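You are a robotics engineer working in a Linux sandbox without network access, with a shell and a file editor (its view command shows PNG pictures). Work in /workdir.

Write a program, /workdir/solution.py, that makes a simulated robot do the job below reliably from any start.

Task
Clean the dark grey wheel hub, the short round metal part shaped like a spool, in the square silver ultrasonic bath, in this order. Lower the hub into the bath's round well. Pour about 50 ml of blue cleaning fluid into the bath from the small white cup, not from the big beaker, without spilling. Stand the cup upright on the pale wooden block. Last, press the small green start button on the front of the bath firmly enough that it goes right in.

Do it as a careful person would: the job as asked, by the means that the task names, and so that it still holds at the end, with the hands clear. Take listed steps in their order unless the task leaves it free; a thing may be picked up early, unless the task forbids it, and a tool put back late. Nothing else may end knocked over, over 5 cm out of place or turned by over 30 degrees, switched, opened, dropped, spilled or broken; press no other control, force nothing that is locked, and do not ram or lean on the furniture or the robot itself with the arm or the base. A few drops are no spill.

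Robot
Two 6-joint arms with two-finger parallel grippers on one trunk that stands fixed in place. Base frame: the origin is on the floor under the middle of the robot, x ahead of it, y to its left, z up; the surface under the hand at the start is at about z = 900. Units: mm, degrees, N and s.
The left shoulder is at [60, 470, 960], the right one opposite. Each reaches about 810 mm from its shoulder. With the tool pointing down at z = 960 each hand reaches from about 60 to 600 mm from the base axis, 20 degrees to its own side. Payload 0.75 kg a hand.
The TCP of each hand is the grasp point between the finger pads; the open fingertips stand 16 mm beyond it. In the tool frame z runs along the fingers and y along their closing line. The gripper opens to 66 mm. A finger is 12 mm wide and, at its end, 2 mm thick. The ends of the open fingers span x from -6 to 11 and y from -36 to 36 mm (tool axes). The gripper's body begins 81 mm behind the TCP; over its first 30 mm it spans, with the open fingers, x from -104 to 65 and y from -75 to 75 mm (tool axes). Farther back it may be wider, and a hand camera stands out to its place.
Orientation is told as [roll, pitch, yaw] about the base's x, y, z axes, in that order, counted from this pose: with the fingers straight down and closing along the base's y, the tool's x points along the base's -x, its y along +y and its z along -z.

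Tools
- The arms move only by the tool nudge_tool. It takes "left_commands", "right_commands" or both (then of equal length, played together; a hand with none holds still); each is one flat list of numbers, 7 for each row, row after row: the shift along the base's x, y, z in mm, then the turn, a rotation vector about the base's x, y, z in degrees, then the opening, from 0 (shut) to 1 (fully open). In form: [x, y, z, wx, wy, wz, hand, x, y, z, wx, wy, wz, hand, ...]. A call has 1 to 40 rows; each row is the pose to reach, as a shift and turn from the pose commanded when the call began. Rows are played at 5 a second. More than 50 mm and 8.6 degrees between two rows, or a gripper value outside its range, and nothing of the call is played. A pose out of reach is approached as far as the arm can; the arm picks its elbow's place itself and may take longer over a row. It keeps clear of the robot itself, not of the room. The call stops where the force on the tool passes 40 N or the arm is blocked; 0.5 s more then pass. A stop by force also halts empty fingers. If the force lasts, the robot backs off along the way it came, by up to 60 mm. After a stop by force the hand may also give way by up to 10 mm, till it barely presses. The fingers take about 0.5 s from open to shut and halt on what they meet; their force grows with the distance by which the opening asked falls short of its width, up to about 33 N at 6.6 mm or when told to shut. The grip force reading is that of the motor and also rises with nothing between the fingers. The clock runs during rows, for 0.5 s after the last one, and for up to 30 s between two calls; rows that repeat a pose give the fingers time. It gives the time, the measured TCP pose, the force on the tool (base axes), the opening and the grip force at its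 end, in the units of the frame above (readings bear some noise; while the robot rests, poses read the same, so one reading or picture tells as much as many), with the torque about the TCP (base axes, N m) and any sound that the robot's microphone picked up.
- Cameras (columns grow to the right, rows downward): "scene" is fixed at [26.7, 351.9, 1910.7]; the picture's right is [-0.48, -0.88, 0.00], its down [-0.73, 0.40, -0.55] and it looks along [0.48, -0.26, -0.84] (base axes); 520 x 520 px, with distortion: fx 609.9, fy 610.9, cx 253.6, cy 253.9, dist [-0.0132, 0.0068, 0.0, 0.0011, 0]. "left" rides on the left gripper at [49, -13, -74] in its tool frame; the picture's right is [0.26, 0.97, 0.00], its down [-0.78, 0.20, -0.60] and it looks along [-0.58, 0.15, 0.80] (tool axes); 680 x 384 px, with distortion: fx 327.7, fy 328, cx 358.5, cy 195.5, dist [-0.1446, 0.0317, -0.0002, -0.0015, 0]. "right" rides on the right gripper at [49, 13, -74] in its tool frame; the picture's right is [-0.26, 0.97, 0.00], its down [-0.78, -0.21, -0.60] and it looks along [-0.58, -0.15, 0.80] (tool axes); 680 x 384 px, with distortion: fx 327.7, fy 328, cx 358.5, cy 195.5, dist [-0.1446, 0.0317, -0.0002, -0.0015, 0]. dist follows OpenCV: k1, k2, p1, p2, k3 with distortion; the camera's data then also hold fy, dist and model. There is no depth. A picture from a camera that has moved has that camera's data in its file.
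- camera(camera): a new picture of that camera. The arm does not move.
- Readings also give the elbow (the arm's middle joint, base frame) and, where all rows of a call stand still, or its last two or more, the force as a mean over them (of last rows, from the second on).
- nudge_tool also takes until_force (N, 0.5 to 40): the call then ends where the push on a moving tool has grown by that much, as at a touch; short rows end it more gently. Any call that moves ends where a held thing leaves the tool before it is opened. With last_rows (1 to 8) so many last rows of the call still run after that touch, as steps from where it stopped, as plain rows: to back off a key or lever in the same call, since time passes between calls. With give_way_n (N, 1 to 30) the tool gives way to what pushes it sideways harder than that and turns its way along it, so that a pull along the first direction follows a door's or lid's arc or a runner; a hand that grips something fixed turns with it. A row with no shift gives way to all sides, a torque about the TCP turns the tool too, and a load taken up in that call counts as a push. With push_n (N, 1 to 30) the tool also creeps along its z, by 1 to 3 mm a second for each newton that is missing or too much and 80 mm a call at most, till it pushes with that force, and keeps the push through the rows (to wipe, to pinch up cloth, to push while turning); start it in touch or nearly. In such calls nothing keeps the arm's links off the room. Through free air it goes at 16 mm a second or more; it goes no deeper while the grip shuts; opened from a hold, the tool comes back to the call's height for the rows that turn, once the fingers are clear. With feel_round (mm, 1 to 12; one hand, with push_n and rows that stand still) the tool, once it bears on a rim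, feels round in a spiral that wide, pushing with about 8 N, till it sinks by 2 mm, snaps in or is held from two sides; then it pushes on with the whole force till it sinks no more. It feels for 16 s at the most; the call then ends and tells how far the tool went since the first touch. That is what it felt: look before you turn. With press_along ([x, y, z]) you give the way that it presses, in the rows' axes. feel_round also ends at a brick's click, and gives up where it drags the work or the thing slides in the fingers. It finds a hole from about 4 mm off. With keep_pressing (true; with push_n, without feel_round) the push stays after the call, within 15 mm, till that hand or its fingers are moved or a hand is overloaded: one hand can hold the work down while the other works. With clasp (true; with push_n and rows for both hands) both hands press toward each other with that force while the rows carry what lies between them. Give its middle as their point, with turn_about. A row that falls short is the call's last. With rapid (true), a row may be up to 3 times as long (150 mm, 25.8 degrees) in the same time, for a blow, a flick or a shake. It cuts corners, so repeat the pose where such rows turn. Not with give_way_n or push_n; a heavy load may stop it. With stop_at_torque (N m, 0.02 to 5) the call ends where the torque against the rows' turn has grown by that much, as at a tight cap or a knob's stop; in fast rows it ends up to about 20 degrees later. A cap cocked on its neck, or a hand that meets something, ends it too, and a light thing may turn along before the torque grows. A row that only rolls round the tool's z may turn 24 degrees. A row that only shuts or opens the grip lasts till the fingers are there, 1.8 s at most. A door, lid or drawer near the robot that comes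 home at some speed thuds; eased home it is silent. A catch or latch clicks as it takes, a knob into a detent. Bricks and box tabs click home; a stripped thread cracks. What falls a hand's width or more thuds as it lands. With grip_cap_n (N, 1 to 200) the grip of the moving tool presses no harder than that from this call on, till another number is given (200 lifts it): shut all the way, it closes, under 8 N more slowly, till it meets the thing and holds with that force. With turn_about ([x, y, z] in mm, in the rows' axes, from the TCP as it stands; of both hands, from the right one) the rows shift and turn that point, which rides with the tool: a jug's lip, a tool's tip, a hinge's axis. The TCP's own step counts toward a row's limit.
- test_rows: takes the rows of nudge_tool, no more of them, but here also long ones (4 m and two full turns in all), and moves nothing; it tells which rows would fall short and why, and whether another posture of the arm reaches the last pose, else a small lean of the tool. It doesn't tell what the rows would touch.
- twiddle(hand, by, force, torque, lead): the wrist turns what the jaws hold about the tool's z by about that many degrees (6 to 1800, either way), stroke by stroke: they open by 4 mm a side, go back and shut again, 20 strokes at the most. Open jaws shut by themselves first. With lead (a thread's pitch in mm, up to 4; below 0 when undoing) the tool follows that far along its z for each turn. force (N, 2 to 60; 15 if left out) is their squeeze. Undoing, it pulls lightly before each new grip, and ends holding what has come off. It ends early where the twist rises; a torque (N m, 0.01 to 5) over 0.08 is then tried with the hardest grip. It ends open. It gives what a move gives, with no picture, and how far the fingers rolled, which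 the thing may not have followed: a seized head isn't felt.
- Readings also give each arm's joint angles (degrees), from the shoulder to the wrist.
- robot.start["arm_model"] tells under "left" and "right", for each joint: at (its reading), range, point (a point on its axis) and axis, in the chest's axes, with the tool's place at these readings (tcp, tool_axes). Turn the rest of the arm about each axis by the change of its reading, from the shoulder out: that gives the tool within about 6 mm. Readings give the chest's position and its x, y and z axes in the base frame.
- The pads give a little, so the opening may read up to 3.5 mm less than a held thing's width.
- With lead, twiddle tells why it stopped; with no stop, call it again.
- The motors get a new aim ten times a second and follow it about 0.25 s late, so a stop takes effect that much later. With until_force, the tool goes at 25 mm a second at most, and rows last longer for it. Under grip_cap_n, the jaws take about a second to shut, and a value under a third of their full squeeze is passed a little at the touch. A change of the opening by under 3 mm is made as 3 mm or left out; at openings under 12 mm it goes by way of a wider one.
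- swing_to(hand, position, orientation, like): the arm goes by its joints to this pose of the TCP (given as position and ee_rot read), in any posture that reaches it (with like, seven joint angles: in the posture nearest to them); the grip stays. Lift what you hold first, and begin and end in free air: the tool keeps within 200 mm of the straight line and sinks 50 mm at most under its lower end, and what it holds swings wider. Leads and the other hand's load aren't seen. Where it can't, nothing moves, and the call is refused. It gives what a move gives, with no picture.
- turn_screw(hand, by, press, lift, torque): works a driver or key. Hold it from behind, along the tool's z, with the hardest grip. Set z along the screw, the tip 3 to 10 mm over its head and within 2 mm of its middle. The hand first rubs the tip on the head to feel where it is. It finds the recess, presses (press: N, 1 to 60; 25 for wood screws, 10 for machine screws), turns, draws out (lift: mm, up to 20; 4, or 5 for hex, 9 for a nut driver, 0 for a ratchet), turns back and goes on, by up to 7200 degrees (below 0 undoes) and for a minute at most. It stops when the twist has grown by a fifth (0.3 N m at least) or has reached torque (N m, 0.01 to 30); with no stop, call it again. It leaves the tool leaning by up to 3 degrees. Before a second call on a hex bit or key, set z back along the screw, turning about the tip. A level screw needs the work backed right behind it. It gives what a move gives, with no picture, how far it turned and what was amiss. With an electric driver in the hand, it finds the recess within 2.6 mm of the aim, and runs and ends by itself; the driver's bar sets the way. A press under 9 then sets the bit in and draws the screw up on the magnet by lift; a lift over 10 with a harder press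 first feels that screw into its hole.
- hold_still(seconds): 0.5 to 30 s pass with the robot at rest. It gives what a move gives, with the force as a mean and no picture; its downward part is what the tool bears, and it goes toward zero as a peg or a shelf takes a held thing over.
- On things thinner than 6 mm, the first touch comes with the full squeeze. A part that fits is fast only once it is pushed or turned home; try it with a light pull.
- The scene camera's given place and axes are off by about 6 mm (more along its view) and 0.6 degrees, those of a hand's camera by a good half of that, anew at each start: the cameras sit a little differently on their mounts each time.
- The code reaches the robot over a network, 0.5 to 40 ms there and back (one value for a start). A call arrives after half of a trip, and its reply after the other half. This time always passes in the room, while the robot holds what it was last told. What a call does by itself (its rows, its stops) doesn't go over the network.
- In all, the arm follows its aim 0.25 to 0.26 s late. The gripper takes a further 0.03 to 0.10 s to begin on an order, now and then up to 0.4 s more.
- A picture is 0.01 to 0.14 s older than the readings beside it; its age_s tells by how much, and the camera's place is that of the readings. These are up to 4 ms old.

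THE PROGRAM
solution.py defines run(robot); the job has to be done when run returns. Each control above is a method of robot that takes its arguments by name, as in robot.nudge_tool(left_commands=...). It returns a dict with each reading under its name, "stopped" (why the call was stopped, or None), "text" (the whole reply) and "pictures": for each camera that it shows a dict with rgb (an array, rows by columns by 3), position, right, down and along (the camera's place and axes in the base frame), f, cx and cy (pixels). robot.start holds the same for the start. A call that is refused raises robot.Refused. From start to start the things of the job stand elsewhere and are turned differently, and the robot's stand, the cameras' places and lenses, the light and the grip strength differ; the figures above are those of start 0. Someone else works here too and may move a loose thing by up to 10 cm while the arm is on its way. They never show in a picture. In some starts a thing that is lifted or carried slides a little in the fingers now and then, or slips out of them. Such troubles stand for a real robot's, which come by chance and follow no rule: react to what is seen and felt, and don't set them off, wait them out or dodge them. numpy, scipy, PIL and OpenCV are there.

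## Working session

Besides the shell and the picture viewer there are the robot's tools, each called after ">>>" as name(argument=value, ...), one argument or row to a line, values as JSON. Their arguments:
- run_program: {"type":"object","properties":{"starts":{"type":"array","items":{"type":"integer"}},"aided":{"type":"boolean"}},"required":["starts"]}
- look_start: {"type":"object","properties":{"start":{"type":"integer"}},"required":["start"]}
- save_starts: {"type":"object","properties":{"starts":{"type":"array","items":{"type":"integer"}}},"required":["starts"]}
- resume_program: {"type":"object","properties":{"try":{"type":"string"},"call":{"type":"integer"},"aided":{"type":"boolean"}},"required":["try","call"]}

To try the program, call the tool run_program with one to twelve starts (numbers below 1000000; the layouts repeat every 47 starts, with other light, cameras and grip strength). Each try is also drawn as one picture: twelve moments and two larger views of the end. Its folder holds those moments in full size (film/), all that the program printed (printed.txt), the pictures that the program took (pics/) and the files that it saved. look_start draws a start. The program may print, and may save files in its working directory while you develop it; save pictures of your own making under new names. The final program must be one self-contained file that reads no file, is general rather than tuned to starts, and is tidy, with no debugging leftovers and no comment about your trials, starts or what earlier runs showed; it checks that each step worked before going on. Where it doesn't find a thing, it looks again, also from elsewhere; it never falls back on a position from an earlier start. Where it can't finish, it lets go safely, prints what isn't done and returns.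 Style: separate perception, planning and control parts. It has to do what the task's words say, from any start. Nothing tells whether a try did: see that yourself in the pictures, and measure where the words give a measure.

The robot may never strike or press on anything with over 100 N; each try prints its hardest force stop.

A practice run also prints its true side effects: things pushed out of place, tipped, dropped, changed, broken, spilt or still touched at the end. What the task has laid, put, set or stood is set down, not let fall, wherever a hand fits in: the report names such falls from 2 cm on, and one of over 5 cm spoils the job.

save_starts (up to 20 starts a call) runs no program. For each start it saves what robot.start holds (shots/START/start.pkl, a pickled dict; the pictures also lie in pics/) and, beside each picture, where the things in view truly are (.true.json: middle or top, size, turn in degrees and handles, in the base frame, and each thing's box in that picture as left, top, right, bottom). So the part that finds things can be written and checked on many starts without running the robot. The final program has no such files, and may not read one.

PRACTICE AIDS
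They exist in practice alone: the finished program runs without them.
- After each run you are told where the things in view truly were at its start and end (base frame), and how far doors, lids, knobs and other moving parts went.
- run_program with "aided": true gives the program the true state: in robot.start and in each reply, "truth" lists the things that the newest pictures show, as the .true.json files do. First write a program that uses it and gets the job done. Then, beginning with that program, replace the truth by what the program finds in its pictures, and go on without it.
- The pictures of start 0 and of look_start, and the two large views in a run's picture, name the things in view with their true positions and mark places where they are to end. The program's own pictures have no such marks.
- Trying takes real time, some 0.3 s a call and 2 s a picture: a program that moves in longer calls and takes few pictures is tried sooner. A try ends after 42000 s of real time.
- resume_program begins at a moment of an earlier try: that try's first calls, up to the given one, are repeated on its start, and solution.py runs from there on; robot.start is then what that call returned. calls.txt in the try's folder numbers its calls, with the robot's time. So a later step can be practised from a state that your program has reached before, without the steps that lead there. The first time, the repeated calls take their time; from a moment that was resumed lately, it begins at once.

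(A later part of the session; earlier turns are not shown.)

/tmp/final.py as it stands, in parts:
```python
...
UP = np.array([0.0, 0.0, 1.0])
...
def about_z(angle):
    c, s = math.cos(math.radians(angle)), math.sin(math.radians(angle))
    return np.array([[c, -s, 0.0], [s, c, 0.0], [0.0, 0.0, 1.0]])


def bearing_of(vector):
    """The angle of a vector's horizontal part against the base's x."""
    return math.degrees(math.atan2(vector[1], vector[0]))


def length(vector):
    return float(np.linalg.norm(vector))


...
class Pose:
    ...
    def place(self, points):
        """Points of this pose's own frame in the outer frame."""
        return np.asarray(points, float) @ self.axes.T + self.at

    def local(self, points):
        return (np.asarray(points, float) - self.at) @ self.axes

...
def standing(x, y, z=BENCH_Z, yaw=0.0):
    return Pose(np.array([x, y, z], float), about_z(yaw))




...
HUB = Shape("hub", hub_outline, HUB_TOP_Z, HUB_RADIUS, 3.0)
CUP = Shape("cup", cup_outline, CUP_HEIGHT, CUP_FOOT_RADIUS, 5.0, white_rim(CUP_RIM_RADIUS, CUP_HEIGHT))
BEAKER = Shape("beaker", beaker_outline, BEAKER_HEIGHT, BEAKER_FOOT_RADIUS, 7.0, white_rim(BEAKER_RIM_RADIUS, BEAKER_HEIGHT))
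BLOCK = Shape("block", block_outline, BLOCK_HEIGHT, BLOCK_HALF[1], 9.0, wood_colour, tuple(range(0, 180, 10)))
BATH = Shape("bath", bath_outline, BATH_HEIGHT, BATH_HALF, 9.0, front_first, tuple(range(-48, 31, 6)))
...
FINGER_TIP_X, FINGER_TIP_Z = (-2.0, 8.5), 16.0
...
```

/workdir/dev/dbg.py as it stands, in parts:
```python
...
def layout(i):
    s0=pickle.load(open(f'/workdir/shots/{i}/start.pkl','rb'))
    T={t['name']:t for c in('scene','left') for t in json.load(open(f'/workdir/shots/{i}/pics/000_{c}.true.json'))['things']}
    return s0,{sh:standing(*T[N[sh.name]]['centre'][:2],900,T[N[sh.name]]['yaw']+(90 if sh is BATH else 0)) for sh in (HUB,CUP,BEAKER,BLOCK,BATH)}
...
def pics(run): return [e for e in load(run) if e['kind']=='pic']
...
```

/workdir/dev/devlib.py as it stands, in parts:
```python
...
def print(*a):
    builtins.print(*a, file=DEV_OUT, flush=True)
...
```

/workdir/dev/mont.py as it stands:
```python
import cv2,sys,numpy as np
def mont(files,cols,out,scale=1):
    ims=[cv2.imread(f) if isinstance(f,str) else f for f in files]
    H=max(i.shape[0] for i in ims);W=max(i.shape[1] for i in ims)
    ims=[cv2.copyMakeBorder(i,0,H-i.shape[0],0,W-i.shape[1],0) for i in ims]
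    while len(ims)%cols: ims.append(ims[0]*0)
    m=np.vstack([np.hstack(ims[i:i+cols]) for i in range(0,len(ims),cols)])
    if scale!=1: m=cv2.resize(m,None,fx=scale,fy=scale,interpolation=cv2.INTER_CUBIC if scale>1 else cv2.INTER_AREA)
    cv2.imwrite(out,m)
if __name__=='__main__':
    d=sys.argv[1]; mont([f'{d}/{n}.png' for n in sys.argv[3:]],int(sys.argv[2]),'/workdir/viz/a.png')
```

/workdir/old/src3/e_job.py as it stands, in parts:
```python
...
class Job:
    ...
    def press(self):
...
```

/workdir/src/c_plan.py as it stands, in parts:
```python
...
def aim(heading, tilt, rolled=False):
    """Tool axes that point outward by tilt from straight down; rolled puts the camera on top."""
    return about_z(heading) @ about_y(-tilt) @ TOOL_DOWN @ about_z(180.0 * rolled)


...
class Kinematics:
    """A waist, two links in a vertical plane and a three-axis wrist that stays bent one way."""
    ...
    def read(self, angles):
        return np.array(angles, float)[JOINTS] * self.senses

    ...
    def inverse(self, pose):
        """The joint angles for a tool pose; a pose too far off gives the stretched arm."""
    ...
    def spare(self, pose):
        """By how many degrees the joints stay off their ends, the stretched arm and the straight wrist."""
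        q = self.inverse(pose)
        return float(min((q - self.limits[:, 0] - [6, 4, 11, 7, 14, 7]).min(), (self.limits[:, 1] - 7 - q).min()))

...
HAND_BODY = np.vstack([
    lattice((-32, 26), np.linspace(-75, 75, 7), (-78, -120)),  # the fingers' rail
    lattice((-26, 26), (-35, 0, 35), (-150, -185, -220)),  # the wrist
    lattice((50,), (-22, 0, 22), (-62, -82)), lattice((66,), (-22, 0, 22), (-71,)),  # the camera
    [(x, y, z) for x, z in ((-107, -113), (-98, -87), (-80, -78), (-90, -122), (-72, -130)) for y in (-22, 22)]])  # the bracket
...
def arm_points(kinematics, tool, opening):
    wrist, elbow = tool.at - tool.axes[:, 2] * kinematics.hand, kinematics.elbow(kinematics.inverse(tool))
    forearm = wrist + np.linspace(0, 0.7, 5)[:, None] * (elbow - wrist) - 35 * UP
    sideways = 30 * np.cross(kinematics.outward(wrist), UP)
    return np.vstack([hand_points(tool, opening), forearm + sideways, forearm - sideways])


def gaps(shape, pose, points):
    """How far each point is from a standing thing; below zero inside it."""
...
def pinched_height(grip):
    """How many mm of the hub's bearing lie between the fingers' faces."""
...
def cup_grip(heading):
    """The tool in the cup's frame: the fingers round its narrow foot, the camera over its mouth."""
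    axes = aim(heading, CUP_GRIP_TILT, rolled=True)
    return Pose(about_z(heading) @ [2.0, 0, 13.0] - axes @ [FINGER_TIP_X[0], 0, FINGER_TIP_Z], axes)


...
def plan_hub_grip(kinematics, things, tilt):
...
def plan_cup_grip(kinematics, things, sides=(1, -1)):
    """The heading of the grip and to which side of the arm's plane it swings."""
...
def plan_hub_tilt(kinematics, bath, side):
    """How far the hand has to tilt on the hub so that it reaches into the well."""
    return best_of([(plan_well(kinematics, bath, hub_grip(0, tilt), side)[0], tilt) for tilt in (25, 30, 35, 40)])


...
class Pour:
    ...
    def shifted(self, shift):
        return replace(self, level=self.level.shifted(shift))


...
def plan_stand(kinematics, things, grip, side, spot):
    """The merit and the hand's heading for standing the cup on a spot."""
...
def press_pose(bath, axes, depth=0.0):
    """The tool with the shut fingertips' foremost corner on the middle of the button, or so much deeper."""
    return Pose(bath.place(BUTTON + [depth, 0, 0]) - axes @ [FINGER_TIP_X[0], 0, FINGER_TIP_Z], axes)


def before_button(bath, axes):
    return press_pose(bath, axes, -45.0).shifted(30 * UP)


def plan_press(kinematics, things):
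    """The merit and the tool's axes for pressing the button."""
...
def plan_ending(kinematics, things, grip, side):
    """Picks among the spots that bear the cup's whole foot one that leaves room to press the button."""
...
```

```bash
cd /workdir && cat dev/t_plan.py | head -40; cat > /tmp/a.py <<'E'
exec(open('/workdir/dev/dbg.py').read())
for i in (46,42,6):
  s,T=layout(i)
  for side in ('left','right'):
    k=Kinematics(s,side)
    print(i,side,k.senses,k.limits.round().tolist(),k.crank)
    cg=plan_cup_grip(k,T); print(' cup',cg, plan_cup_grip(k,T,(-1,1)))
    for sd in (1,-1):
        tilt=plan_hub_tilt(k,T[BATH],sd); print('  side',sd,'tilt',tilt,'hubgrip',tilt and plan_hub_grip(k,T,tilt))
        c=plan_cup_grip(k,T,(sd,))
        if not c: continue
        g=cup_grip(c[0]); T2={a:b for a,b in T.items() if a not in(HUB,CUP)}
        e=plan_ending(k,T2,g,sd)
        if e:
            print('   ending',e.spot.round(),round(e.heading),round(bearing_of(e.press[:,2])),plan_press(k,{**T2,CUP:standing(*e.spot)})[0],plan_stand(k,T2,g,sd,e.spot))
        else: print('   no ending')
    for x,y in ((0,0),(-32,-7),(-32,7),(32,-7),(32,7)):
        spot=T[BLOCK].place([x,y,34]); v,a=plan_press(k,{**T2,CUP:standing(*spot)})
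        print('   spot',spot.round(),v and round(v,1),a is not None and round(bearing_of(a[:,2])))
print(s['arm_model']['left']['range'],s['arm_model']['right']['range'])
print(s['arm_model']['left']['axis'],s['arm_model']['right']['axis'])
E
python3 /tmp/a.py
```

```text
exec(open('/workdir/dev/dbg.py').read())
class R:
    def __init__(s,st): s.start=st
for i in map(int,sys.argv[1:]):
    s0,th=layout(i); A=Arm(R(s0),'left'); K=A.kinematics; A.false_forces=[50]*9; t0=time.time(); th[BATH]=th[BATH].shifted(2.5*th[BATH].axes[:,0])
    def at(pose): A.q=A.command=K.inverse(pose)
    side=plan_cup_grip(K,th)[1]
    tilt=plan_hub_tilt(K,th[BATH],side); g=hub_grip(0,tilt); val,way=plan_well(K,th[BATH],g,side); hub=way[-1]@g.inverse()
    at(way[0]); m=Motion(A).through(*way[1:],pace=.8,slack=20)
    o=f'{i:2d} side {side:2d} tilt {tilt} b{K.bend(way[-1]):.0f} ln{hub.lean:.0f}-{(way[0]@g.inverse()).lean:.0f} room {min(gaps(BATH,th[BATH],hand_points(q,HUB_OPENING)).min() for q in way):.0f} {len(m.rows)}'
    th[HUB]=hub.upright(); del th[CUP]; g=cup_grip(0)
    V=60 if i%2 else 95; first,last=tilt_keeping(V),tilt_keeping(V-55.5)
    p=plan_pour(K,th,g,side,[first-16,first-3,(first+last)/2,last+1]); t1=time.time(); en=plan_ending(K,th,g,side); t2=time.time()
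    if p is None or en is None: print(o,'pour',p is not None,'stand',en is not None); continue
    over,down=stand_poses(K,g,en.spot,en.heading); th[CUP]=standing(*en.spot); up=before_pour(K,p)
    at(p.tool(first-16)); m=Motion(A).relax().roll(p.tool(last),35).hold(3); n0=len(m.rows)
    w=route(K,p.tool(first-16),over,1105); m.through(w[0],pace=3,slack=100).through(*w[1:],pace=3,slack=100)
    def chk(m,body=None,skip=()):
        P=[K.forward(r[:6]) for r in m.rows]; c=min(clearance(arm_points(K,q,60),th,skip) for q in P)
        if body is not None: c=min(c,min(clearance((q@g.inverse()).place(body),th,skip) for q in P))
        return '%d c%.0f z%.0f'%(len(P),c,max(q.at[2] for q in P))
    o+=f' | T{180-p.level.lean:.0f} b{K.bend(p.level):.0f} roll {n0} {chk(m,CUP_BODY,[CUP])}'; N1=len(m.rows)
    at(K.swung(A.home,-30)); at(Pose(np.array([450,100,1105.]),aim(-20*side*0+K.heading(np.array([450,100,0.]))+20*side,45,True))); m2=Motion(A).through(*route(K,A.tool,up,1105),pace=.9,slack=100).through(p.tool(first-16),pace=.5,slack=35); o+=' head %.0f %.0f'%tuple(min(headroom(K.forward(r[:6]).place(HAND_BODY)) for r in mm.rows) for mm in (m2,m))
    if len(sys.argv)==2:
        for r in m2.rows+m.rows:
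            T=K.forward(r[:6]); Hh=T.place(HAND_BODY); k=np.argmin([headroom(h[None]) for h in Hh]); headroom(Hh)<30 and print(r.round(0),T.at.round(0),HAND_BODY[k],Hh[k].round(0))
    at(over); m=Motion(A).through(down.shifted(-5*UP),pace=1,slack=25); o+=f' | {th[BLOCK].local(en.spot)[:2].round(0)} b{K.bend(down):.0f} ln{(down@g.inverse()).lean:.0f}-{(over@g.inverse()).lean:.0f} {len(m.rows)}'; N1+=len(m.rows)
    at(down); m=Motion(A).relax().fingers(66,1).through(withdrawn(K,down),pace=1.5,slack=30); n0=len(m.rows); ready=before_button(th[BATH],en.press)
    m.through(*route(K,m.tool,ready,1075),pace=3,slack=100); N1+=len(m.rows); m.rows=m.rows[n0:]
    o+=f' | {n0}+{chk(m)} h{bearing_of(en.press[:,2])-bearing_of(th[BATH].axes[:,0]):.0f}/{180-ready.lean:.0f} | {N1/5:.1f}s cpu {t2-t1:.1f}'
    print(o,flush=True)
46 left [-1.  1.  1. -1.  1. -1.] [[-175.0, 175.0], [-104.0, 70.0], [11.0, 178.0], [-175.0, 175.0], [0.0, 126.0], [-175.0, 175.0]] 11.226115256917046
 cup (-25.279263776604353, 1) (-25.279263776604353, 1)
  side 1 tilt None hubgrip None
   ending [ 419. -170.  934.] -49 -56 1.8847596882379438 (np.float64(15.194477845928514), -48.68925344931377)
  side -1 tilt None hubgrip None
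   ending [ 419. -170.  934.] -73 -56 1.8847596882379438 (np.float64(15.194477845928557), -72.68925344931377)
   spot [ 418. -153.  934.] -18.4 -56
   spot [ 409. -122.  934.] -23.3 -50
   spot [ 423. -121.  934.] -21.1 -56
   spot [ 413. -185.  934.] 6.0 -42
   spot [ 427. -184.  934.] 6.0 -42
46 right [1. 1. 1. 1. 1. 1.] [[-175.0, 175.0], [-104.0, 70.0], [11.0, 178.0], [-175.0, 175.0], [0.0, 126.0], [-175.0, 175.0]] 11.23295183730797
 cup (33.51268014470047, -1) (33.51268014470047, -1)
  side 1 tilt 35 hubgrip 66.18680748340856
   ending [ 413. -185.  934.] 59 -32 10.241994216780949 (np.float64(24.2), 58.84818140887207)
  side -1 tilt 35 hubgrip 66.18680748340856
   ending [ 413. -185.  934.] 19 -32 10.241994216780949 (np.float64(24.2), 18.848181408872072)
   spot [ 418. -153.  934.] -22.6 -50
   spot [ 409. -122.  934.] -15.0 -20
   spot [ 423. -121.  934.] -22.7 -20
   spot [ 413. -185.  934.] 10.2 -32
   spot [ 427. -184.  934.] 10.2 -32
42 left [-1.  1.  1. -1.  1. -1.] [[-175.0, 175.0], [-104.0, 70.0], [11.0, 178.0], [-175.0, 175.0], [0.0, 126.0], [-175.0, 175.0]] 11.230473689529793
 cup (-24.162260202691755, 1) (-24.162260202691755, 1)
  side 1 tilt 35 hubgrip -67.83664763568358
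   ending [ 262. -210.  934.] -53 9 28.900518539438128 (np.float64(21.575588525836494), -53.44034231722354)
  side -1 tilt 35 hubgrip -67.83664763568358
   ending [ 262. -210.  934.] -93 9 28.900518539438128 (np.float64(21.575588525836498), -93.44034231722354)
   spot [ 266. -227.  934.] 28.9 9
   spot [ 280. -257.  934.] 28.9 9
   spot [ 266. -260.  934.] 28.9 9
   spot [ 266. -194.  934.] 28.9 9
   spot [ 252. -197.  934.] 28.9 9
42 right [1. 1. 1. 1. 1. 1.] [[-175.0, 175.0], [-104.0, 70.0], [11.0, 178.0], [-175.0, 175.0], [0.0, 126.0], [-175.0, 175.0]] 11.2346643568946
 cup (81.54715331881289, 1) (81.54715331881289, 1)
  side 1 tilt None hubgrip None
   ending [ 266. -227.  934.] 70 9 28.900518539438128 (np.float64(24.2), 69.70128672684899)
  side -1 tilt None hubgrip None
   ending [ 266. -227.  934.] 30 9 28.900518539438128 (np.float64(24.2), 29.701286726848984)
   spot [ 266. -227.  934.] 28.9 9
   spot [ 280. -257.  934.] 28.9 9
   spot [ 266. -260.  934.] 28.9 9
   spot [ 266. -194.  934.] 28.9 9
   spot [ 252. -197.  934.] 28.9 9
6 left [-1.  1.  1. -1.  1. -1.] [[-175.0, 175.0], [-104.0, 70.0], [11.0, 178.0], [-175.0, 175.0], [0.0, 126.0], [-175.0, 175.0]] 11.234380181872258
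 cup (-8.568958323648609, 1) (-73.56895832364862, -1)
  side 1 tilt 35 hubgrip -61.441016952406045
   ending [ 440. -177.  934.] -48 -13 31.6 (np.float64(9.689808003562689), -47.55379031595457)
  side -1 tilt 35 hubgrip -61.441016952406045
   ending [ 440. -177.  934.] -72 -13 31.6 (np.float64(9.689808003562689), -71.55379031595457)
   spot [ 446. -209.  934.] 31.6 -13
   spot [ 440. -177.  934.] 31.6 -13
   spot [ 454. -177.  934.] 31.6 -13
   spot [ 438. -241.  934.] 31.6 -13
   spot [ 452. -241.  934.] 31.6 -13
6 right [1. 1. 1. 1. 1. 1.] [[-175.0, 175.0], [-104.0, 70.0], [11.0, 178.0], [-175.0, 175.0], [0.0, 126.0], [-175.0, 175.0]] 11.230494727010521
 cup (24.267047374522107, -1) (24.267047374522107, -1)
  side 1 tilt None hubgrip None
   ending [ 446. -209.  934.] 54 -1 28.5730303700166 (np.float64(24.2), 54.04814017201039)
  side -1 tilt None hubgrip None
   ending [ 446. -209.  934.] 14 -1 28.5730303700166 (np.float64(24.2), 14.048140172010392)
   spot [ 446. -209.  934.] 28.6 -1
   spot [ 440. -177.  934.] 28.6 -1
   spot [ 454. -177.  934.] 28.6 -1
   spot [ 438. -241.  934.] 28.6 -1
   spot [ 452. -241.  934.] 28.6 -1
[[-175.0, 175.0], [-104.0, 70.0], [0.0, 0.0], [2.0, 178.0], [-175.0, 175.0], [-105.0, 126.0], [-175.0, 175.0]] [[-175.0, 175.0], [-104.0, 70.0], [0.0, 0.0], [2.0, 178.0], [-175.0, 175.0], [-105.0, 126.0], [-175.0, 175.0]]
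[[0.0, 0.0, -1.0], [-0.0026, 1.0, 0.0], [0.0, 0.0, 0.0], [-0.0026, 1.0, 0.0], [-0.9497, -0.0025, -0.313], [-0.0023, 1.0, -0.0011], [0.011, 0.0011, 0.9999]] [[0.0, 0.0, 1.0], [0.0003, 1.0, 0.0], [0.0, 0.0, 0.0], [0.0003, 1.0, 0.0], [0.949, -0.0003, 0.3154], [0.0006, 1.0, -0.0008], [-0.0078, -0.0008, -1.0]]
```

```bash
cd /workdir && grep -n "^def \|^class \|^[A-Z_, ]* = " src/b_percep.py && sed -n '/^def search/,/^def locate_held/p' src/b_percep.py && sed -n '/^def true_mount/,/^def hide_fingers/p' src/b_percep.py | head -60; cat dev/t_scene.py
```

```text
6:BRIGHT, DARK, WOOD, GREEN, EITHER = range(5)
7:MIXES = np.array([[0.33, 0.34, 0.33], [-0.33, -0.34, -0.33], [1.2, 0.0, -0.9],
9:FAINT_EDGE = 0.02
10:NOISE_FLOOR = 25.0
13:class View:
80:HAND_SHADE = 155.0  # a thing nearer than this to the hand's camera may lie in the hand's shade
83:def ring(radius, z, mix, count=36):
89:def line(start, end, mix, count):
95:def reversed_edge(edge):
99:def facing(edge, eye, taper=0.0):
105:def cone_sides(foot_radius, foot_z, top_radius, top_z, eye, mix, count):
116:def passes_at(points, eye, z):
123:def hub_outline(eye):
138:def vessel_outline(eye, foot_radius, rim_radius, height):
148:def cup_outline(eye):
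152:def beaker_outline(eye):
156:def box_sides(half, eye):
163:def block_outline(eye):
175:def button_outline(eye):
184:def bath_outline(eye):
204:def colours_at(view, pose, points):
209:def any_looks(view, pose):
213:def front_first(view, pose):
218:def wood_colour(view, pose):
226:def white_rim(radius, height):
236:class Shape:
250:HUB = Shape("hub", hub_outline, HUB_TOP_Z, HUB_RADIUS, 3.0)
251:CUP = Shape("cup", cup_outline, CUP_HEIGHT, CUP_FOOT_RADIUS, 5.0, white_rim(CUP_RIM_RADIUS, CUP_HEIGHT))
252:BEAKER = Shape("beaker", beaker_outline, BEAKER_HEIGHT, BEAKER_FOOT_RADIUS, 7.0, white_rim(BEAKER_RIM_RADIUS, BEAKER_HEIGHT))
253:BLOCK = Shape("block", block_outline, BLOCK_HEIGHT, BLOCK_HALF[1], 9.0, wood_colour, tuple(range(0, 180, 10)))
254:BATH = Shape("bath", bath_outline, BATH_HEIGHT, BATH_HALF, 9.0, front_first, tuple(range(-48, 31, 6)))
262:class Sighting:
273:def trace(view, pose, outline):
280:def nearest_edges(view, pixels, normals, mixes, reach):
299:def fit(view, outline_of, pivot, guess, spread, reach):
328:def edge_scores(view, shape, pose, places, blur):
340:def candidates(view, shape, low, high, heights, yaws, things):
361:SCENE_SPREAD = (50, 50, 1.5, 0.3, 0.3, 20)
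362:HAND_SPREAD = (50, 50, 12, 3, 3, 20)
363:HELD_SPREAD = (4, 4, 4, 5, 5, 0.1)
364:SEEN, WELL_SEEN, SURELY_SEEN = 0.5, 0.7, 0.8  # bounds for a sighting's support
367:def refine(view, shape, guess, spread, reach):
372:def search(view, shape, things, low, high, heights, spread, yaws=None):
380:def best_seen(sightings):
384:def locate(view, shape, things, believed, around, spread, yaws=None):
401:def new_in_well(before, after, bath):
410:def locate_held(view, shape, tool, grip):
442:FULL_OPENING = 66.0
443:FINGER_TIP_X, FINGER_TIP_Z = (-2.0, 8.5), 16.0
445:FINGER_BLADE = np.array([[-2, 0, 16], [8.5, 0, 16], [8.5, 2.5, 16], [-19.5, 4.6, -35], [21, 4.6, -35],
447:FINGER_ROOT = np.array([[x, y, z] for y in (1.5, 34.0) for x, z in ((24.5, -38), (29, -48), (29, -62), (-26, -52))])
450:def finger_points(corners, side, opening):
454:def fingers_outline(opening):
464:def true_mount(view, tool, opening):
473:def hide_fingers(view, tool, opening):
484:def cup_bore(z):
489:def cup_lining():
496:def fluid_volume(up, level):
506:def volume_kept(tilt):
512:def tilt_keeping(volume):
517:def measure_fluid(view, cup):
def search(view, shape, things, low, high, heights, spread, yaws=None):
    """The best sighting of a thing that stands in a rectangle at one of these heights."""
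    guesses = candidates(view, shape, np.array(low, float), np.array(high, float), heights, yaws or shape.yaws, things)
    sightings = [refine(view, shape, guess, spread, 1.5 + 1.2 * shape.grain * view.scale(guess.place(shape.pivot)))
                 for guess in guesses]
    return best_seen(sightings)


def best_seen(sightings):
    return max(sightings, key=lambda sighting: sighting.evidence)


def locate(view, shape, things, believed, around, spread, yaws=None):
    """A sighting of a standing thing where it is believed to be or, failing that, within some mm of there."""
    reach = 2 + 6 * view.scale(believed.place(shape.pivot))
    sighting = refine(view, shape, believed, spread, reach)
    if sighting.support > SURELY_SEEN and sighting.pose.lean < 3.0:
        return sighting
    heights = believed.at[2] + (np.array([0.0, -1.5, 1.5]) * spread[2] if spread[2] > 5 else np.zeros(1))
    low, high = believed.at[:2] - around, believed.at[:2] + around
    sighting = best_seen([sighting, search(view, shape, things, low, high, heights, spread, yaws)])
    for _ in range(2):
        if 0.6 * SEEN < sighting.support < 0.9:
            guess = sighting.pose.upright(shape.pivot)
            sighting = best_seen([sighting] + [refine(view, shape, guess.shifted(shape.grain * shift), spread, reach)
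                                               for shift in np.vstack([np.eye(3), -np.eye(3)])])
    return sighting


def new_in_well(before, after, bath):
    """Where something dark has come into the well between two pictures of a fixed camera; None if nothing has."""
    points = lattice(range(-64, 65, 4), range(-64, 65, 4), (WELL_FLOOR_Z,))
    points = bath.upright().place(points[np.linalg.norm(points[:, :2], axis=1) < 65])
    first, last = (np.log(view.sample(view.project(points + HUB_RADIUS * UP)).mean(1) + NOISE_FLOOR) for view in (before, after))
    darker = last - first < np.percentile(last - first, 60) - 0.3
    return standing(*points[darker].mean(0)) if darker.mean() > 0.1 else None


def locate_held(view, shape, tool, grip):
def true_mount(view, tool, opening):
    """Where the camera truly sits on the hand, judged by the open fingers; None if they are unclear."""
    outline, pivot = fingers_outline(opening), tool.local(view.pose.at)
    starts = [tool.shifted(tool.axes @ shift) for shift in np.vstack([np.zeros(3), 5 * np.eye(3), -5 * np.eye(3)])]
    best = max((fit(view, lambda eye: outline, pivot, start, (6, 6, 6, 0.35, 0.35, 0.35), 14) for start in starts),
               key=lambda sighting: sighting.support)
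    return best.pose.inverse() @ view.pose if best.support > 0.55 else None


def hide_fingers(view, tool, opening):
exec(open('/workdir/dev/dbg.py').read())
def one(tag,v,T):
    o=tag; t0=time.time(); th={}
    for sh in (BATH,BEAKER,CUP,HUB,BLOCK):
        s=search(v,sh,th,*area_of(sh),[BENCH_Z],SCENE_SPREAD); t=T.get(N[sh.name]); e=s.pose.at[:2]-t['centre'][:2] if t else [999,999]
        if s.support>SEEN: th[sh]=s.pose
        o+=' | %s %4d %.2f%s'%(sh.name[:3],length(e),s.support,'*' if length(e)>45 else ' ')
    if '*' in o: print(o,'%.1fs'%(time.time()-t0))
for run in sys.argv[1:]:
    if run=='shots':
        for i in range(40):
            one('%2d'%i,View(pickle.load(open(f'/workdir/shots/{i}/start.pkl','rb'))['pictures']['scene']),{t['name']:t for c in('scene','left') for t in json.load(open(f'/workdir/shots/{i}/pics/000_{c}.true.json'))['things']})
    else:
        for d in sorted(glob.glob('/workdir/runs/%03d_start*'%int(run))):
            for k,e in enumerate(pics(d)):
                if e['camera']=='scene': one(d[-11:]+':%d'%k,view_of(e),{t['name']:t for t in e['truth']})
```

```bash
cd /workdir && cat > /tmp/a.py <<'E'
exec(open('/workdir/dev/dbg.py').read())
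s,T=layout(46); k=Kinematics(s,'right')
T[BATH]=T[BATH].shifted(2.5*T[BATH].axes[:,0])
T2={a:b for a,b in T.items() if a not in(HUB,CUP)}
bath=T[BATH]
for x,y in ((32,-7),(32,7),(17,0)):
  th={**T2,CUP:standing(*T[BLOCK].place([x,y,34]))}
  R=[]
  for tilt in (62,56,50,44):
    for swing in range(-44,45,4):
      for roll in (0,-20,20,-35,35,-50,50,180,160,200,145,215):
        axes=aim(bearing_of(bath.axes[:,0])+swing,tilt)@about_z(roll)
        pr=press_pose(bath,axes); way=[before_button(bath,axes).shifted(u*UP) for u in (0,35,70)]
        sp=min(k.spare(p) for p in [pr]+way)
        rm={sh.name:round(min(gaps(sh,th[sh],arm_points(k,p,o)).min() for p,o in [(pr,0)]+[(w,66) for w in way])) for sh in (CUP,BLOCK,BEAKER)}
        rb=gaps(BATH,bath,pr.place(HAND_BODY)).min()
        if sp>0: R.append((min(*rm.values(),rb),tilt,swing,roll,round(sp),rm,round(rb),k.inverse(pr).round()))
  R.sort(key=lambda r:-r[0]); print(x,y)
  for r in R[:6]+[r for r in R if r[3]==0][:3]+[r for r in R if abs(r[3])==20][:2]+[r for r in R if abs(r[3])==35][:2]: print('  ',r)
E
python3 /tmp/a.py
```

```text
32 -7
   (11, 50, -24, 145, 15, {'cup': 11, 'block': 11, 'beaker': 113}, 20, array([  56.,   44.,   57.,  -49.,   90., -110.]))
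   (10, 50, -32, 145, 5, {'cup': 10, 'block': 13, 'beaker': 105}, 11, array([  55.,   51.,   44.,  -48.,   99., -110.]))
   (10, 50, -28, 145, 10, {'cup': 10, 'block': 12, 'beaker': 111}, 16, array([  55.,   48.,   51.,  -48.,   95., -110.]))
   (10, 44, -20, 215, 20, {'cup': 10, 'block': 11, 'beaker': 102}, 11, array([ 54.,  40.,  62., -44.,  85., -44.]))
   (np.float64(9.889290625384813), 50, -32, 215, 5, {'cup': 18, 'block': 10, 'beaker': 87}, 10, array([ 55.,  50.,  46., -48.,  99., -39.]))
   (9, 56, -32, 145, 5, {'cup': 11, 'block': 9, 'beaker': 94}, 19, array([  56.,   53.,   44.,  -53.,  101., -109.]))
   (8, 44, -28, 0, 11, {'cup': 12, 'block': 8, 'beaker': 115}, 11, array([ 54.,  46.,  51., -43.,  93., 104.]))
   (8, 44, -24, 0, 15, {'cup': 10, 'block': 8, 'beaker': 117}, 17, array([ 54.,  43.,  57., -43.,  89., 103.]))
   (8, 44, -20, 0, 20, {'cup': 9, 'block': 8, 'beaker': 120}, 17, array([ 54.,  40.,  61., -44.,  85., 101.]))
   (8, 50, -32, -20, 5, {'cup': 10, 'block': 8, 'beaker': 99}, 9, array([ 55.,  51.,  45., -48.,  99.,  86.]))
   (7, 50, -28, -20, 11, {'cup': 8, 'block': 7, 'beaker': 108}, 13, array([ 56.,  47.,  52., -48.,  94.,  86.]))
   (np.float64(7.821269969103202), 44, -28, 35, 10, {'cup': 26, 'block': 9, 'beaker': 134}, 8, array([ 54.,  46.,  51., -43.,  93., 138.]))
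   (np.float64(7.571841404848783), 44, -32, 35, 5, {'cup': 28, 'block': 10, 'beaker': 129}, 8, array([ 54.,  49.,  45., -42.,  98., 139.]))
32 7
   (np.float64(9.889290625384813), 50, -32, 215, 5, {'cup': 19, 'block': 10, 'beaker': 87}, 10, array([ 55.,  50.,  46., -48.,  99., -39.]))
   (9, 50, -28, 200, 11, {'cup': 11, 'block': 9, 'beaker': 100}, 13, array([ 55.,  47.,  52., -48.,  94., -55.]))
   (9, 50, -28, 215, 11, {'cup': 16, 'block': 9, 'beaker': 90}, 13, array([ 55.,  47.,  52., -48.,  94., -39.]))
   (9, 50, -24, 215, 15, {'cup': 12, 'block': 9, 'beaker': 94}, 17, array([ 56.,  44.,  58., -49.,  90., -40.]))
   (np.float64(8.69872942945522), 44, -24, 215, 15, {'cup': 10, 'block': 11, 'beaker': 96}, 9, array([ 54.,  42.,  57., -43.,  89., -43.]))
   (np.float64(8.468363514932776), 50, -32, 200, 5, {'cup': 13, 'block': 10, 'beaker': 94}, 8, array([ 55.,  50.,  45., -48.,  99., -54.]))
   (8, 44, -28, 0, 11, {'cup': 11, 'block': 8, 'beaker': 115}, 11, array([ 54.,  46.,  51., -43.,  93., 104.]))
   (8, 44, -24, 0, 15, {'cup': 9, 'block': 8, 'beaker': 117}, 17, array([ 54.,  43.,  57., -43.,  89., 103.]))
   (8, 44, -20, 0, 20, {'cup': 8, 'block': 8, 'beaker': 120}, 17, array([ 54.,  40.,  61., -44.,  85., 101.]))
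   (8, 50, -32, -20, 5, {'cup': 8, 'block': 8, 'beaker': 99}, 9, array([ 55.,  51.,  45., -48.,  99.,  86.]))
   (np.float64(6.306720698068148), 44, -32, -20, 5, {'cup': 7, 'block': 11, 'beaker': 109}, 6, array([ 54.,  49.,  46., -42.,  98.,  85.]))
   (np.float64(7.821269969103202), 44, -28, 35, 10, {'cup': 24, 'block': 9, 'beaker': 134}, 8, array([ 54.,  46.,  51., -43.,  93., 138.]))
   (np.float64(7.571841404848783), 44, -32, 35, 5, {'cup': 28, 'block': 10, 'beaker': 129}, 8, array([ 54.,  49.,  45., -42.,  98., 139.]))
17 0
   (np.float64(7.821269969103202), 44, -28, 35, 10, {'cup': 10, 'block': 9, 'beaker': 134}, 8, array([ 54.,  46.,  51., -43.,  93., 138.]))
   (np.float64(7.571841404848783), 44, -32, 35, 5, {'cup': 12, 'block': 10, 'beaker': 129}, 8, array([ 54.,  49.,  45., -42.,  98., 139.]))
   (7, 44, -28, 50, 10, {'cup': 17, 'block': 7, 'beaker': 138}, 8, array([ 54.,  46.,  51., -43.,  93., 153.]))
   (7, 44, -24, 50, 14, {'cup': 12, 'block': 7, 'beaker': 146}, 13, array([ 54.,  43.,  56., -43.,  89., 152.]))
   (7, 44, -20, 50, 16, {'cup': 7, 'block': 7, 'beaker': 148}, 17, array([ 54.,  41.,  61., -44.,  85., 151.]))
   (6, 44, -24, 35, 15, {'cup': 6, 'block': 7, 'beaker': 140}, 9, array([ 54.,  43.,  56., -43.,  89., 137.]))
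   (-2, 62, -32, 0, 5, {'cup': -2, 'block': -1, 'beaker': 76}, 27, array([ 58.,  55.,  44., -58., 103., 108.]))
   (-2, 56, -32, 0, 5, {'cup': -2, 'block': 1, 'beaker': 83}, 20, array([ 57.,  53.,  44., -53., 101., 107.]))
   (-2, 50, -32, 0, 5, {'cup': -2, 'block': 4, 'beaker': 96}, 13, array([ 55.,  51.,  45., -48.,  99., 106.]))
   (5, 50, -32, 20, 5, {'cup': 5, 'block': 5, 'beaker': 101}, 8, array([ 55.,  51.,  45., -48.,  99., 126.]))
   (np.float64(3.187395269504421), 44, -28, 20, 10, {'cup': 4, 'block': 6, 'beaker': 126}, 3, array([ 54.,  46.,  51., -43.,  93., 124.]))
   (np.float64(7.821269969103202), 44, -28, 35, 10, {'cup': 10, 'block': 9, 'beaker': 134}, 8, array([ 54.,  46.,  51., -43.,  93., 138.]))
   (np.float64(7.571841404848783), 44, -32, 35, 5, {'cup': 12, 'block': 10, 'beaker': 129}, 8, array([ 54.,  49.,  45., -42.,  98., 139.]))
```

```bash
cd /workdir && cat dev/slides.py | head -40; cat dev/hubgrips.py | head -30; ls runs | tail -30; ls runs/032_start44; cat runs/032_start44/printed.txt
```

```text
import re,glob,sys
for run in sys.argv[1:]:
  for d in sorted(glob.glob('/workdir/runs/%03d_start*'%int(run))):
    try: L=open(d+'/out.txt').read().splitlines()
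    except: continue
    o=[]
    for a,l in zip(L,L[1:]):
        m=re.match(r'\s+grip \[(.*)\] tilt (\S+) width (\S+) t (\S+)',l)
        if m and float(m[3])<40: o.append('%.1f@%.0f'%(float(m[1].split()[2]),float(m[4])))
        if l.startswith('SETBACK') and ('left the' in l or 'slid' in l or 'slip' in l or 'badly' in l): o.append('X'+l.split()[1]+('L' if 'left the' in l else ' '.join(l.split()[2:6])))
    z=[float(x.split('@')[0]) for x in o if '@' in x]
    print(d[-11:],' '.join(o) if z and (max(z)-min(z)>1.5 or any('X' in x for x in o)) else '-')
import re,glob,sys,numpy as np
for run in sys.argv[1:]:
  for f in sorted(glob.glob('/workdir/runs/%03d_*/out.txt'%int(run))):
    L=open(f).read().splitlines(); o=''; ev=False; last=None
    for a,b in zip(L,L[1:]):
        if re.match(r'width [23]',b): o+=' |F%.0f'%float(b.split()[2]); last=None
        if 'hub held' in a and 'grip' in b:
            m=re.search(r'\[(.*?)\] tilt (\S+) width (\S+) t (\S+)',b); z=float(m[1].split()[2])
            if last is None: o+=' T%.0f w%s z%.1f'%(float(m[2]),m[3],z)
            elif abs(z-last)>1: o+=' SLID%.1f'%(z-last)
            else: o+='.'
            last=z
        if b.startswith('SETBACK') and 'left the tool' in b: o+=' OUT'
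    print(f.split('/')[-2].replace('_start','.'),o,end=' ;  ')
027_start25
027_start29
027_start31
027_start32
027_start33
028_start12
028_start31
028_start37
028_start38
028_start39
028_start6
029_start31
030_start110
030_start147
030_start31
030_start32
030_start37
030_start38
030_start39
030_start74
031_start50
031_start59
032_start40
032_start41
032_start42
032_start43
032_start44
032_start45
032_start46
034_start46
calls.txt
film
film.png
pics
printed.txt
solution.py
Setback: stopped in row 21 (left hand): the held thing left the tool; the commanded pose is now the measured one
Setback: the hub is nowhere to be seen
Done: hub in the well, 48 ml poured, cup on the block, start button pressed.
```

```bash
cd /workdir && cat > /tmp/a.py <<'E'
exec(open('/workdir/dev/dbg.py').read())
for d in sorted(glob.glob('/workdir/runs/0[12][0-9]_*')+glob.glob('/workdir/runs/030_*')):
    try: P=pics(d)
    except Exception as e: continue
    last=None
    for k,e in enumerate(P):
        f=[f for f in e['fits'] if f[0]=='hub' and len(f)>5 and f[5]=='held']
        if not f:
            if e['camera']=='left': last=None
            continue
        tool=Pose(*e['tool']); hub=Pose(f[0][1],f[0][2]); g=hub.inverse()@tool
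        c=g.place([FINGER_TIP_X[1],0,FINGER_TIP_Z]); c=about_z(-bearing_of(g.axes[:,2]))@c
        top=tool.local(hub.place([0,0,50]))
        if last is not None and length(top-last[0])>2 and f[0][3]>.5:
            print(d[-11:],k,'t',e['t'],'dtool',(top-last[0]).round(1),'corner',last[1].round(1),'->',c.round(1),'tilt %.0f->%.0f'%(last[2],180-g.lean),'w',last[3],e['width'],'pinch %.1f'%pinched_height(g))
        last=top,c,180-g.lean,e['width']
E
python3 /tmp/a.py; python3 dev/hubgrips.py $(seq 15 30) | tr ';' '\n' | grep -E "OUT|SLID"
```

```text
/010_start0 11 t 55.1 dtool [ 1.7 -0.1  2.4] corner [-1.7 -0.1 46.9] -> [-1.6  0.1 49.7] tilt 35->39 w 30.4 28.8 pinch 3.9
/010_start0 12 t 60.1 dtool [1.9 0.1 2.8] corner [-1.6  0.1 49.7] -> [-2.   0.  53.1] tilt 39->40 w 28.8 28.8 pinch 0.5
021_start12 10 t 37.6 dtool [ 3.7 -0.   4.2] corner [ 0. -0. 46.] -> [ 0.5 -0.1 51.6] tilt 35->39 w 29.2 28.8 pinch 3.2
/022_start4 12 t 39.5 dtool [2.2 0.  3.8] corner [-1.2  0.1 46.1] -> [-1.2  0.  50.4] tilt 30->33 w 29.3 28.9 pinch 3.9
025_start10 12 t 34.9 dtool [ 2.6  0.1 -0.7] corner [-0.2  0.1 45.7] -> [ 2.3 -0.1 46.1] tilt 26->24 w 31.0 29.1 pinch 5.9
025_start12 12 t 45.1 dtool [3.8 0.  5.4] corner [-1.  -0.  45.9] -> [-1.1 -0.  52.5] tilt 35->36 w 29.0 28.8 pinch 1.7
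027_start12 18 t 59.2 dtool [3.4 0.1 5.1] corner [-0.7 -0.1 45.9] -> [-1.  -0.2 52.1] tilt 36->37 w 29.0 28.8 pinch 2.2
027_start16 13 t 47.1 dtool [ 1.8 -0.   3.1] corner [-0.7  0.  46.3] -> [-1.1  0.  49.9] tilt 36->36 w 29.1 29.0 pinch 4.4
027_start16 15 t 51.7 dtool [-1.4  0.2  1.9] corner [-1.1  0.  49.9] -> [-3.3 -0.2 50.6] tilt 36->37 w 29.0 29.0 pinch 2.0
30_start110 13 t 43.6 dtool [3.5 0.1 4.8] corner [ 1.   0.1 46.4] -> [ 1.  -0.  52.4] tilt 36->35 w 29.3 29.0 pinch 2.0Traceback (most recent call last):
  File "/workdir/dev/hubgrips.py", line 6, in <module>
    if re.match(r'width [23]',b): o+=' |F%.0f'%float(b.split()[2]); last=None
                                                     ~~~~~~~~~^^^
IndexError: list index out of range
```

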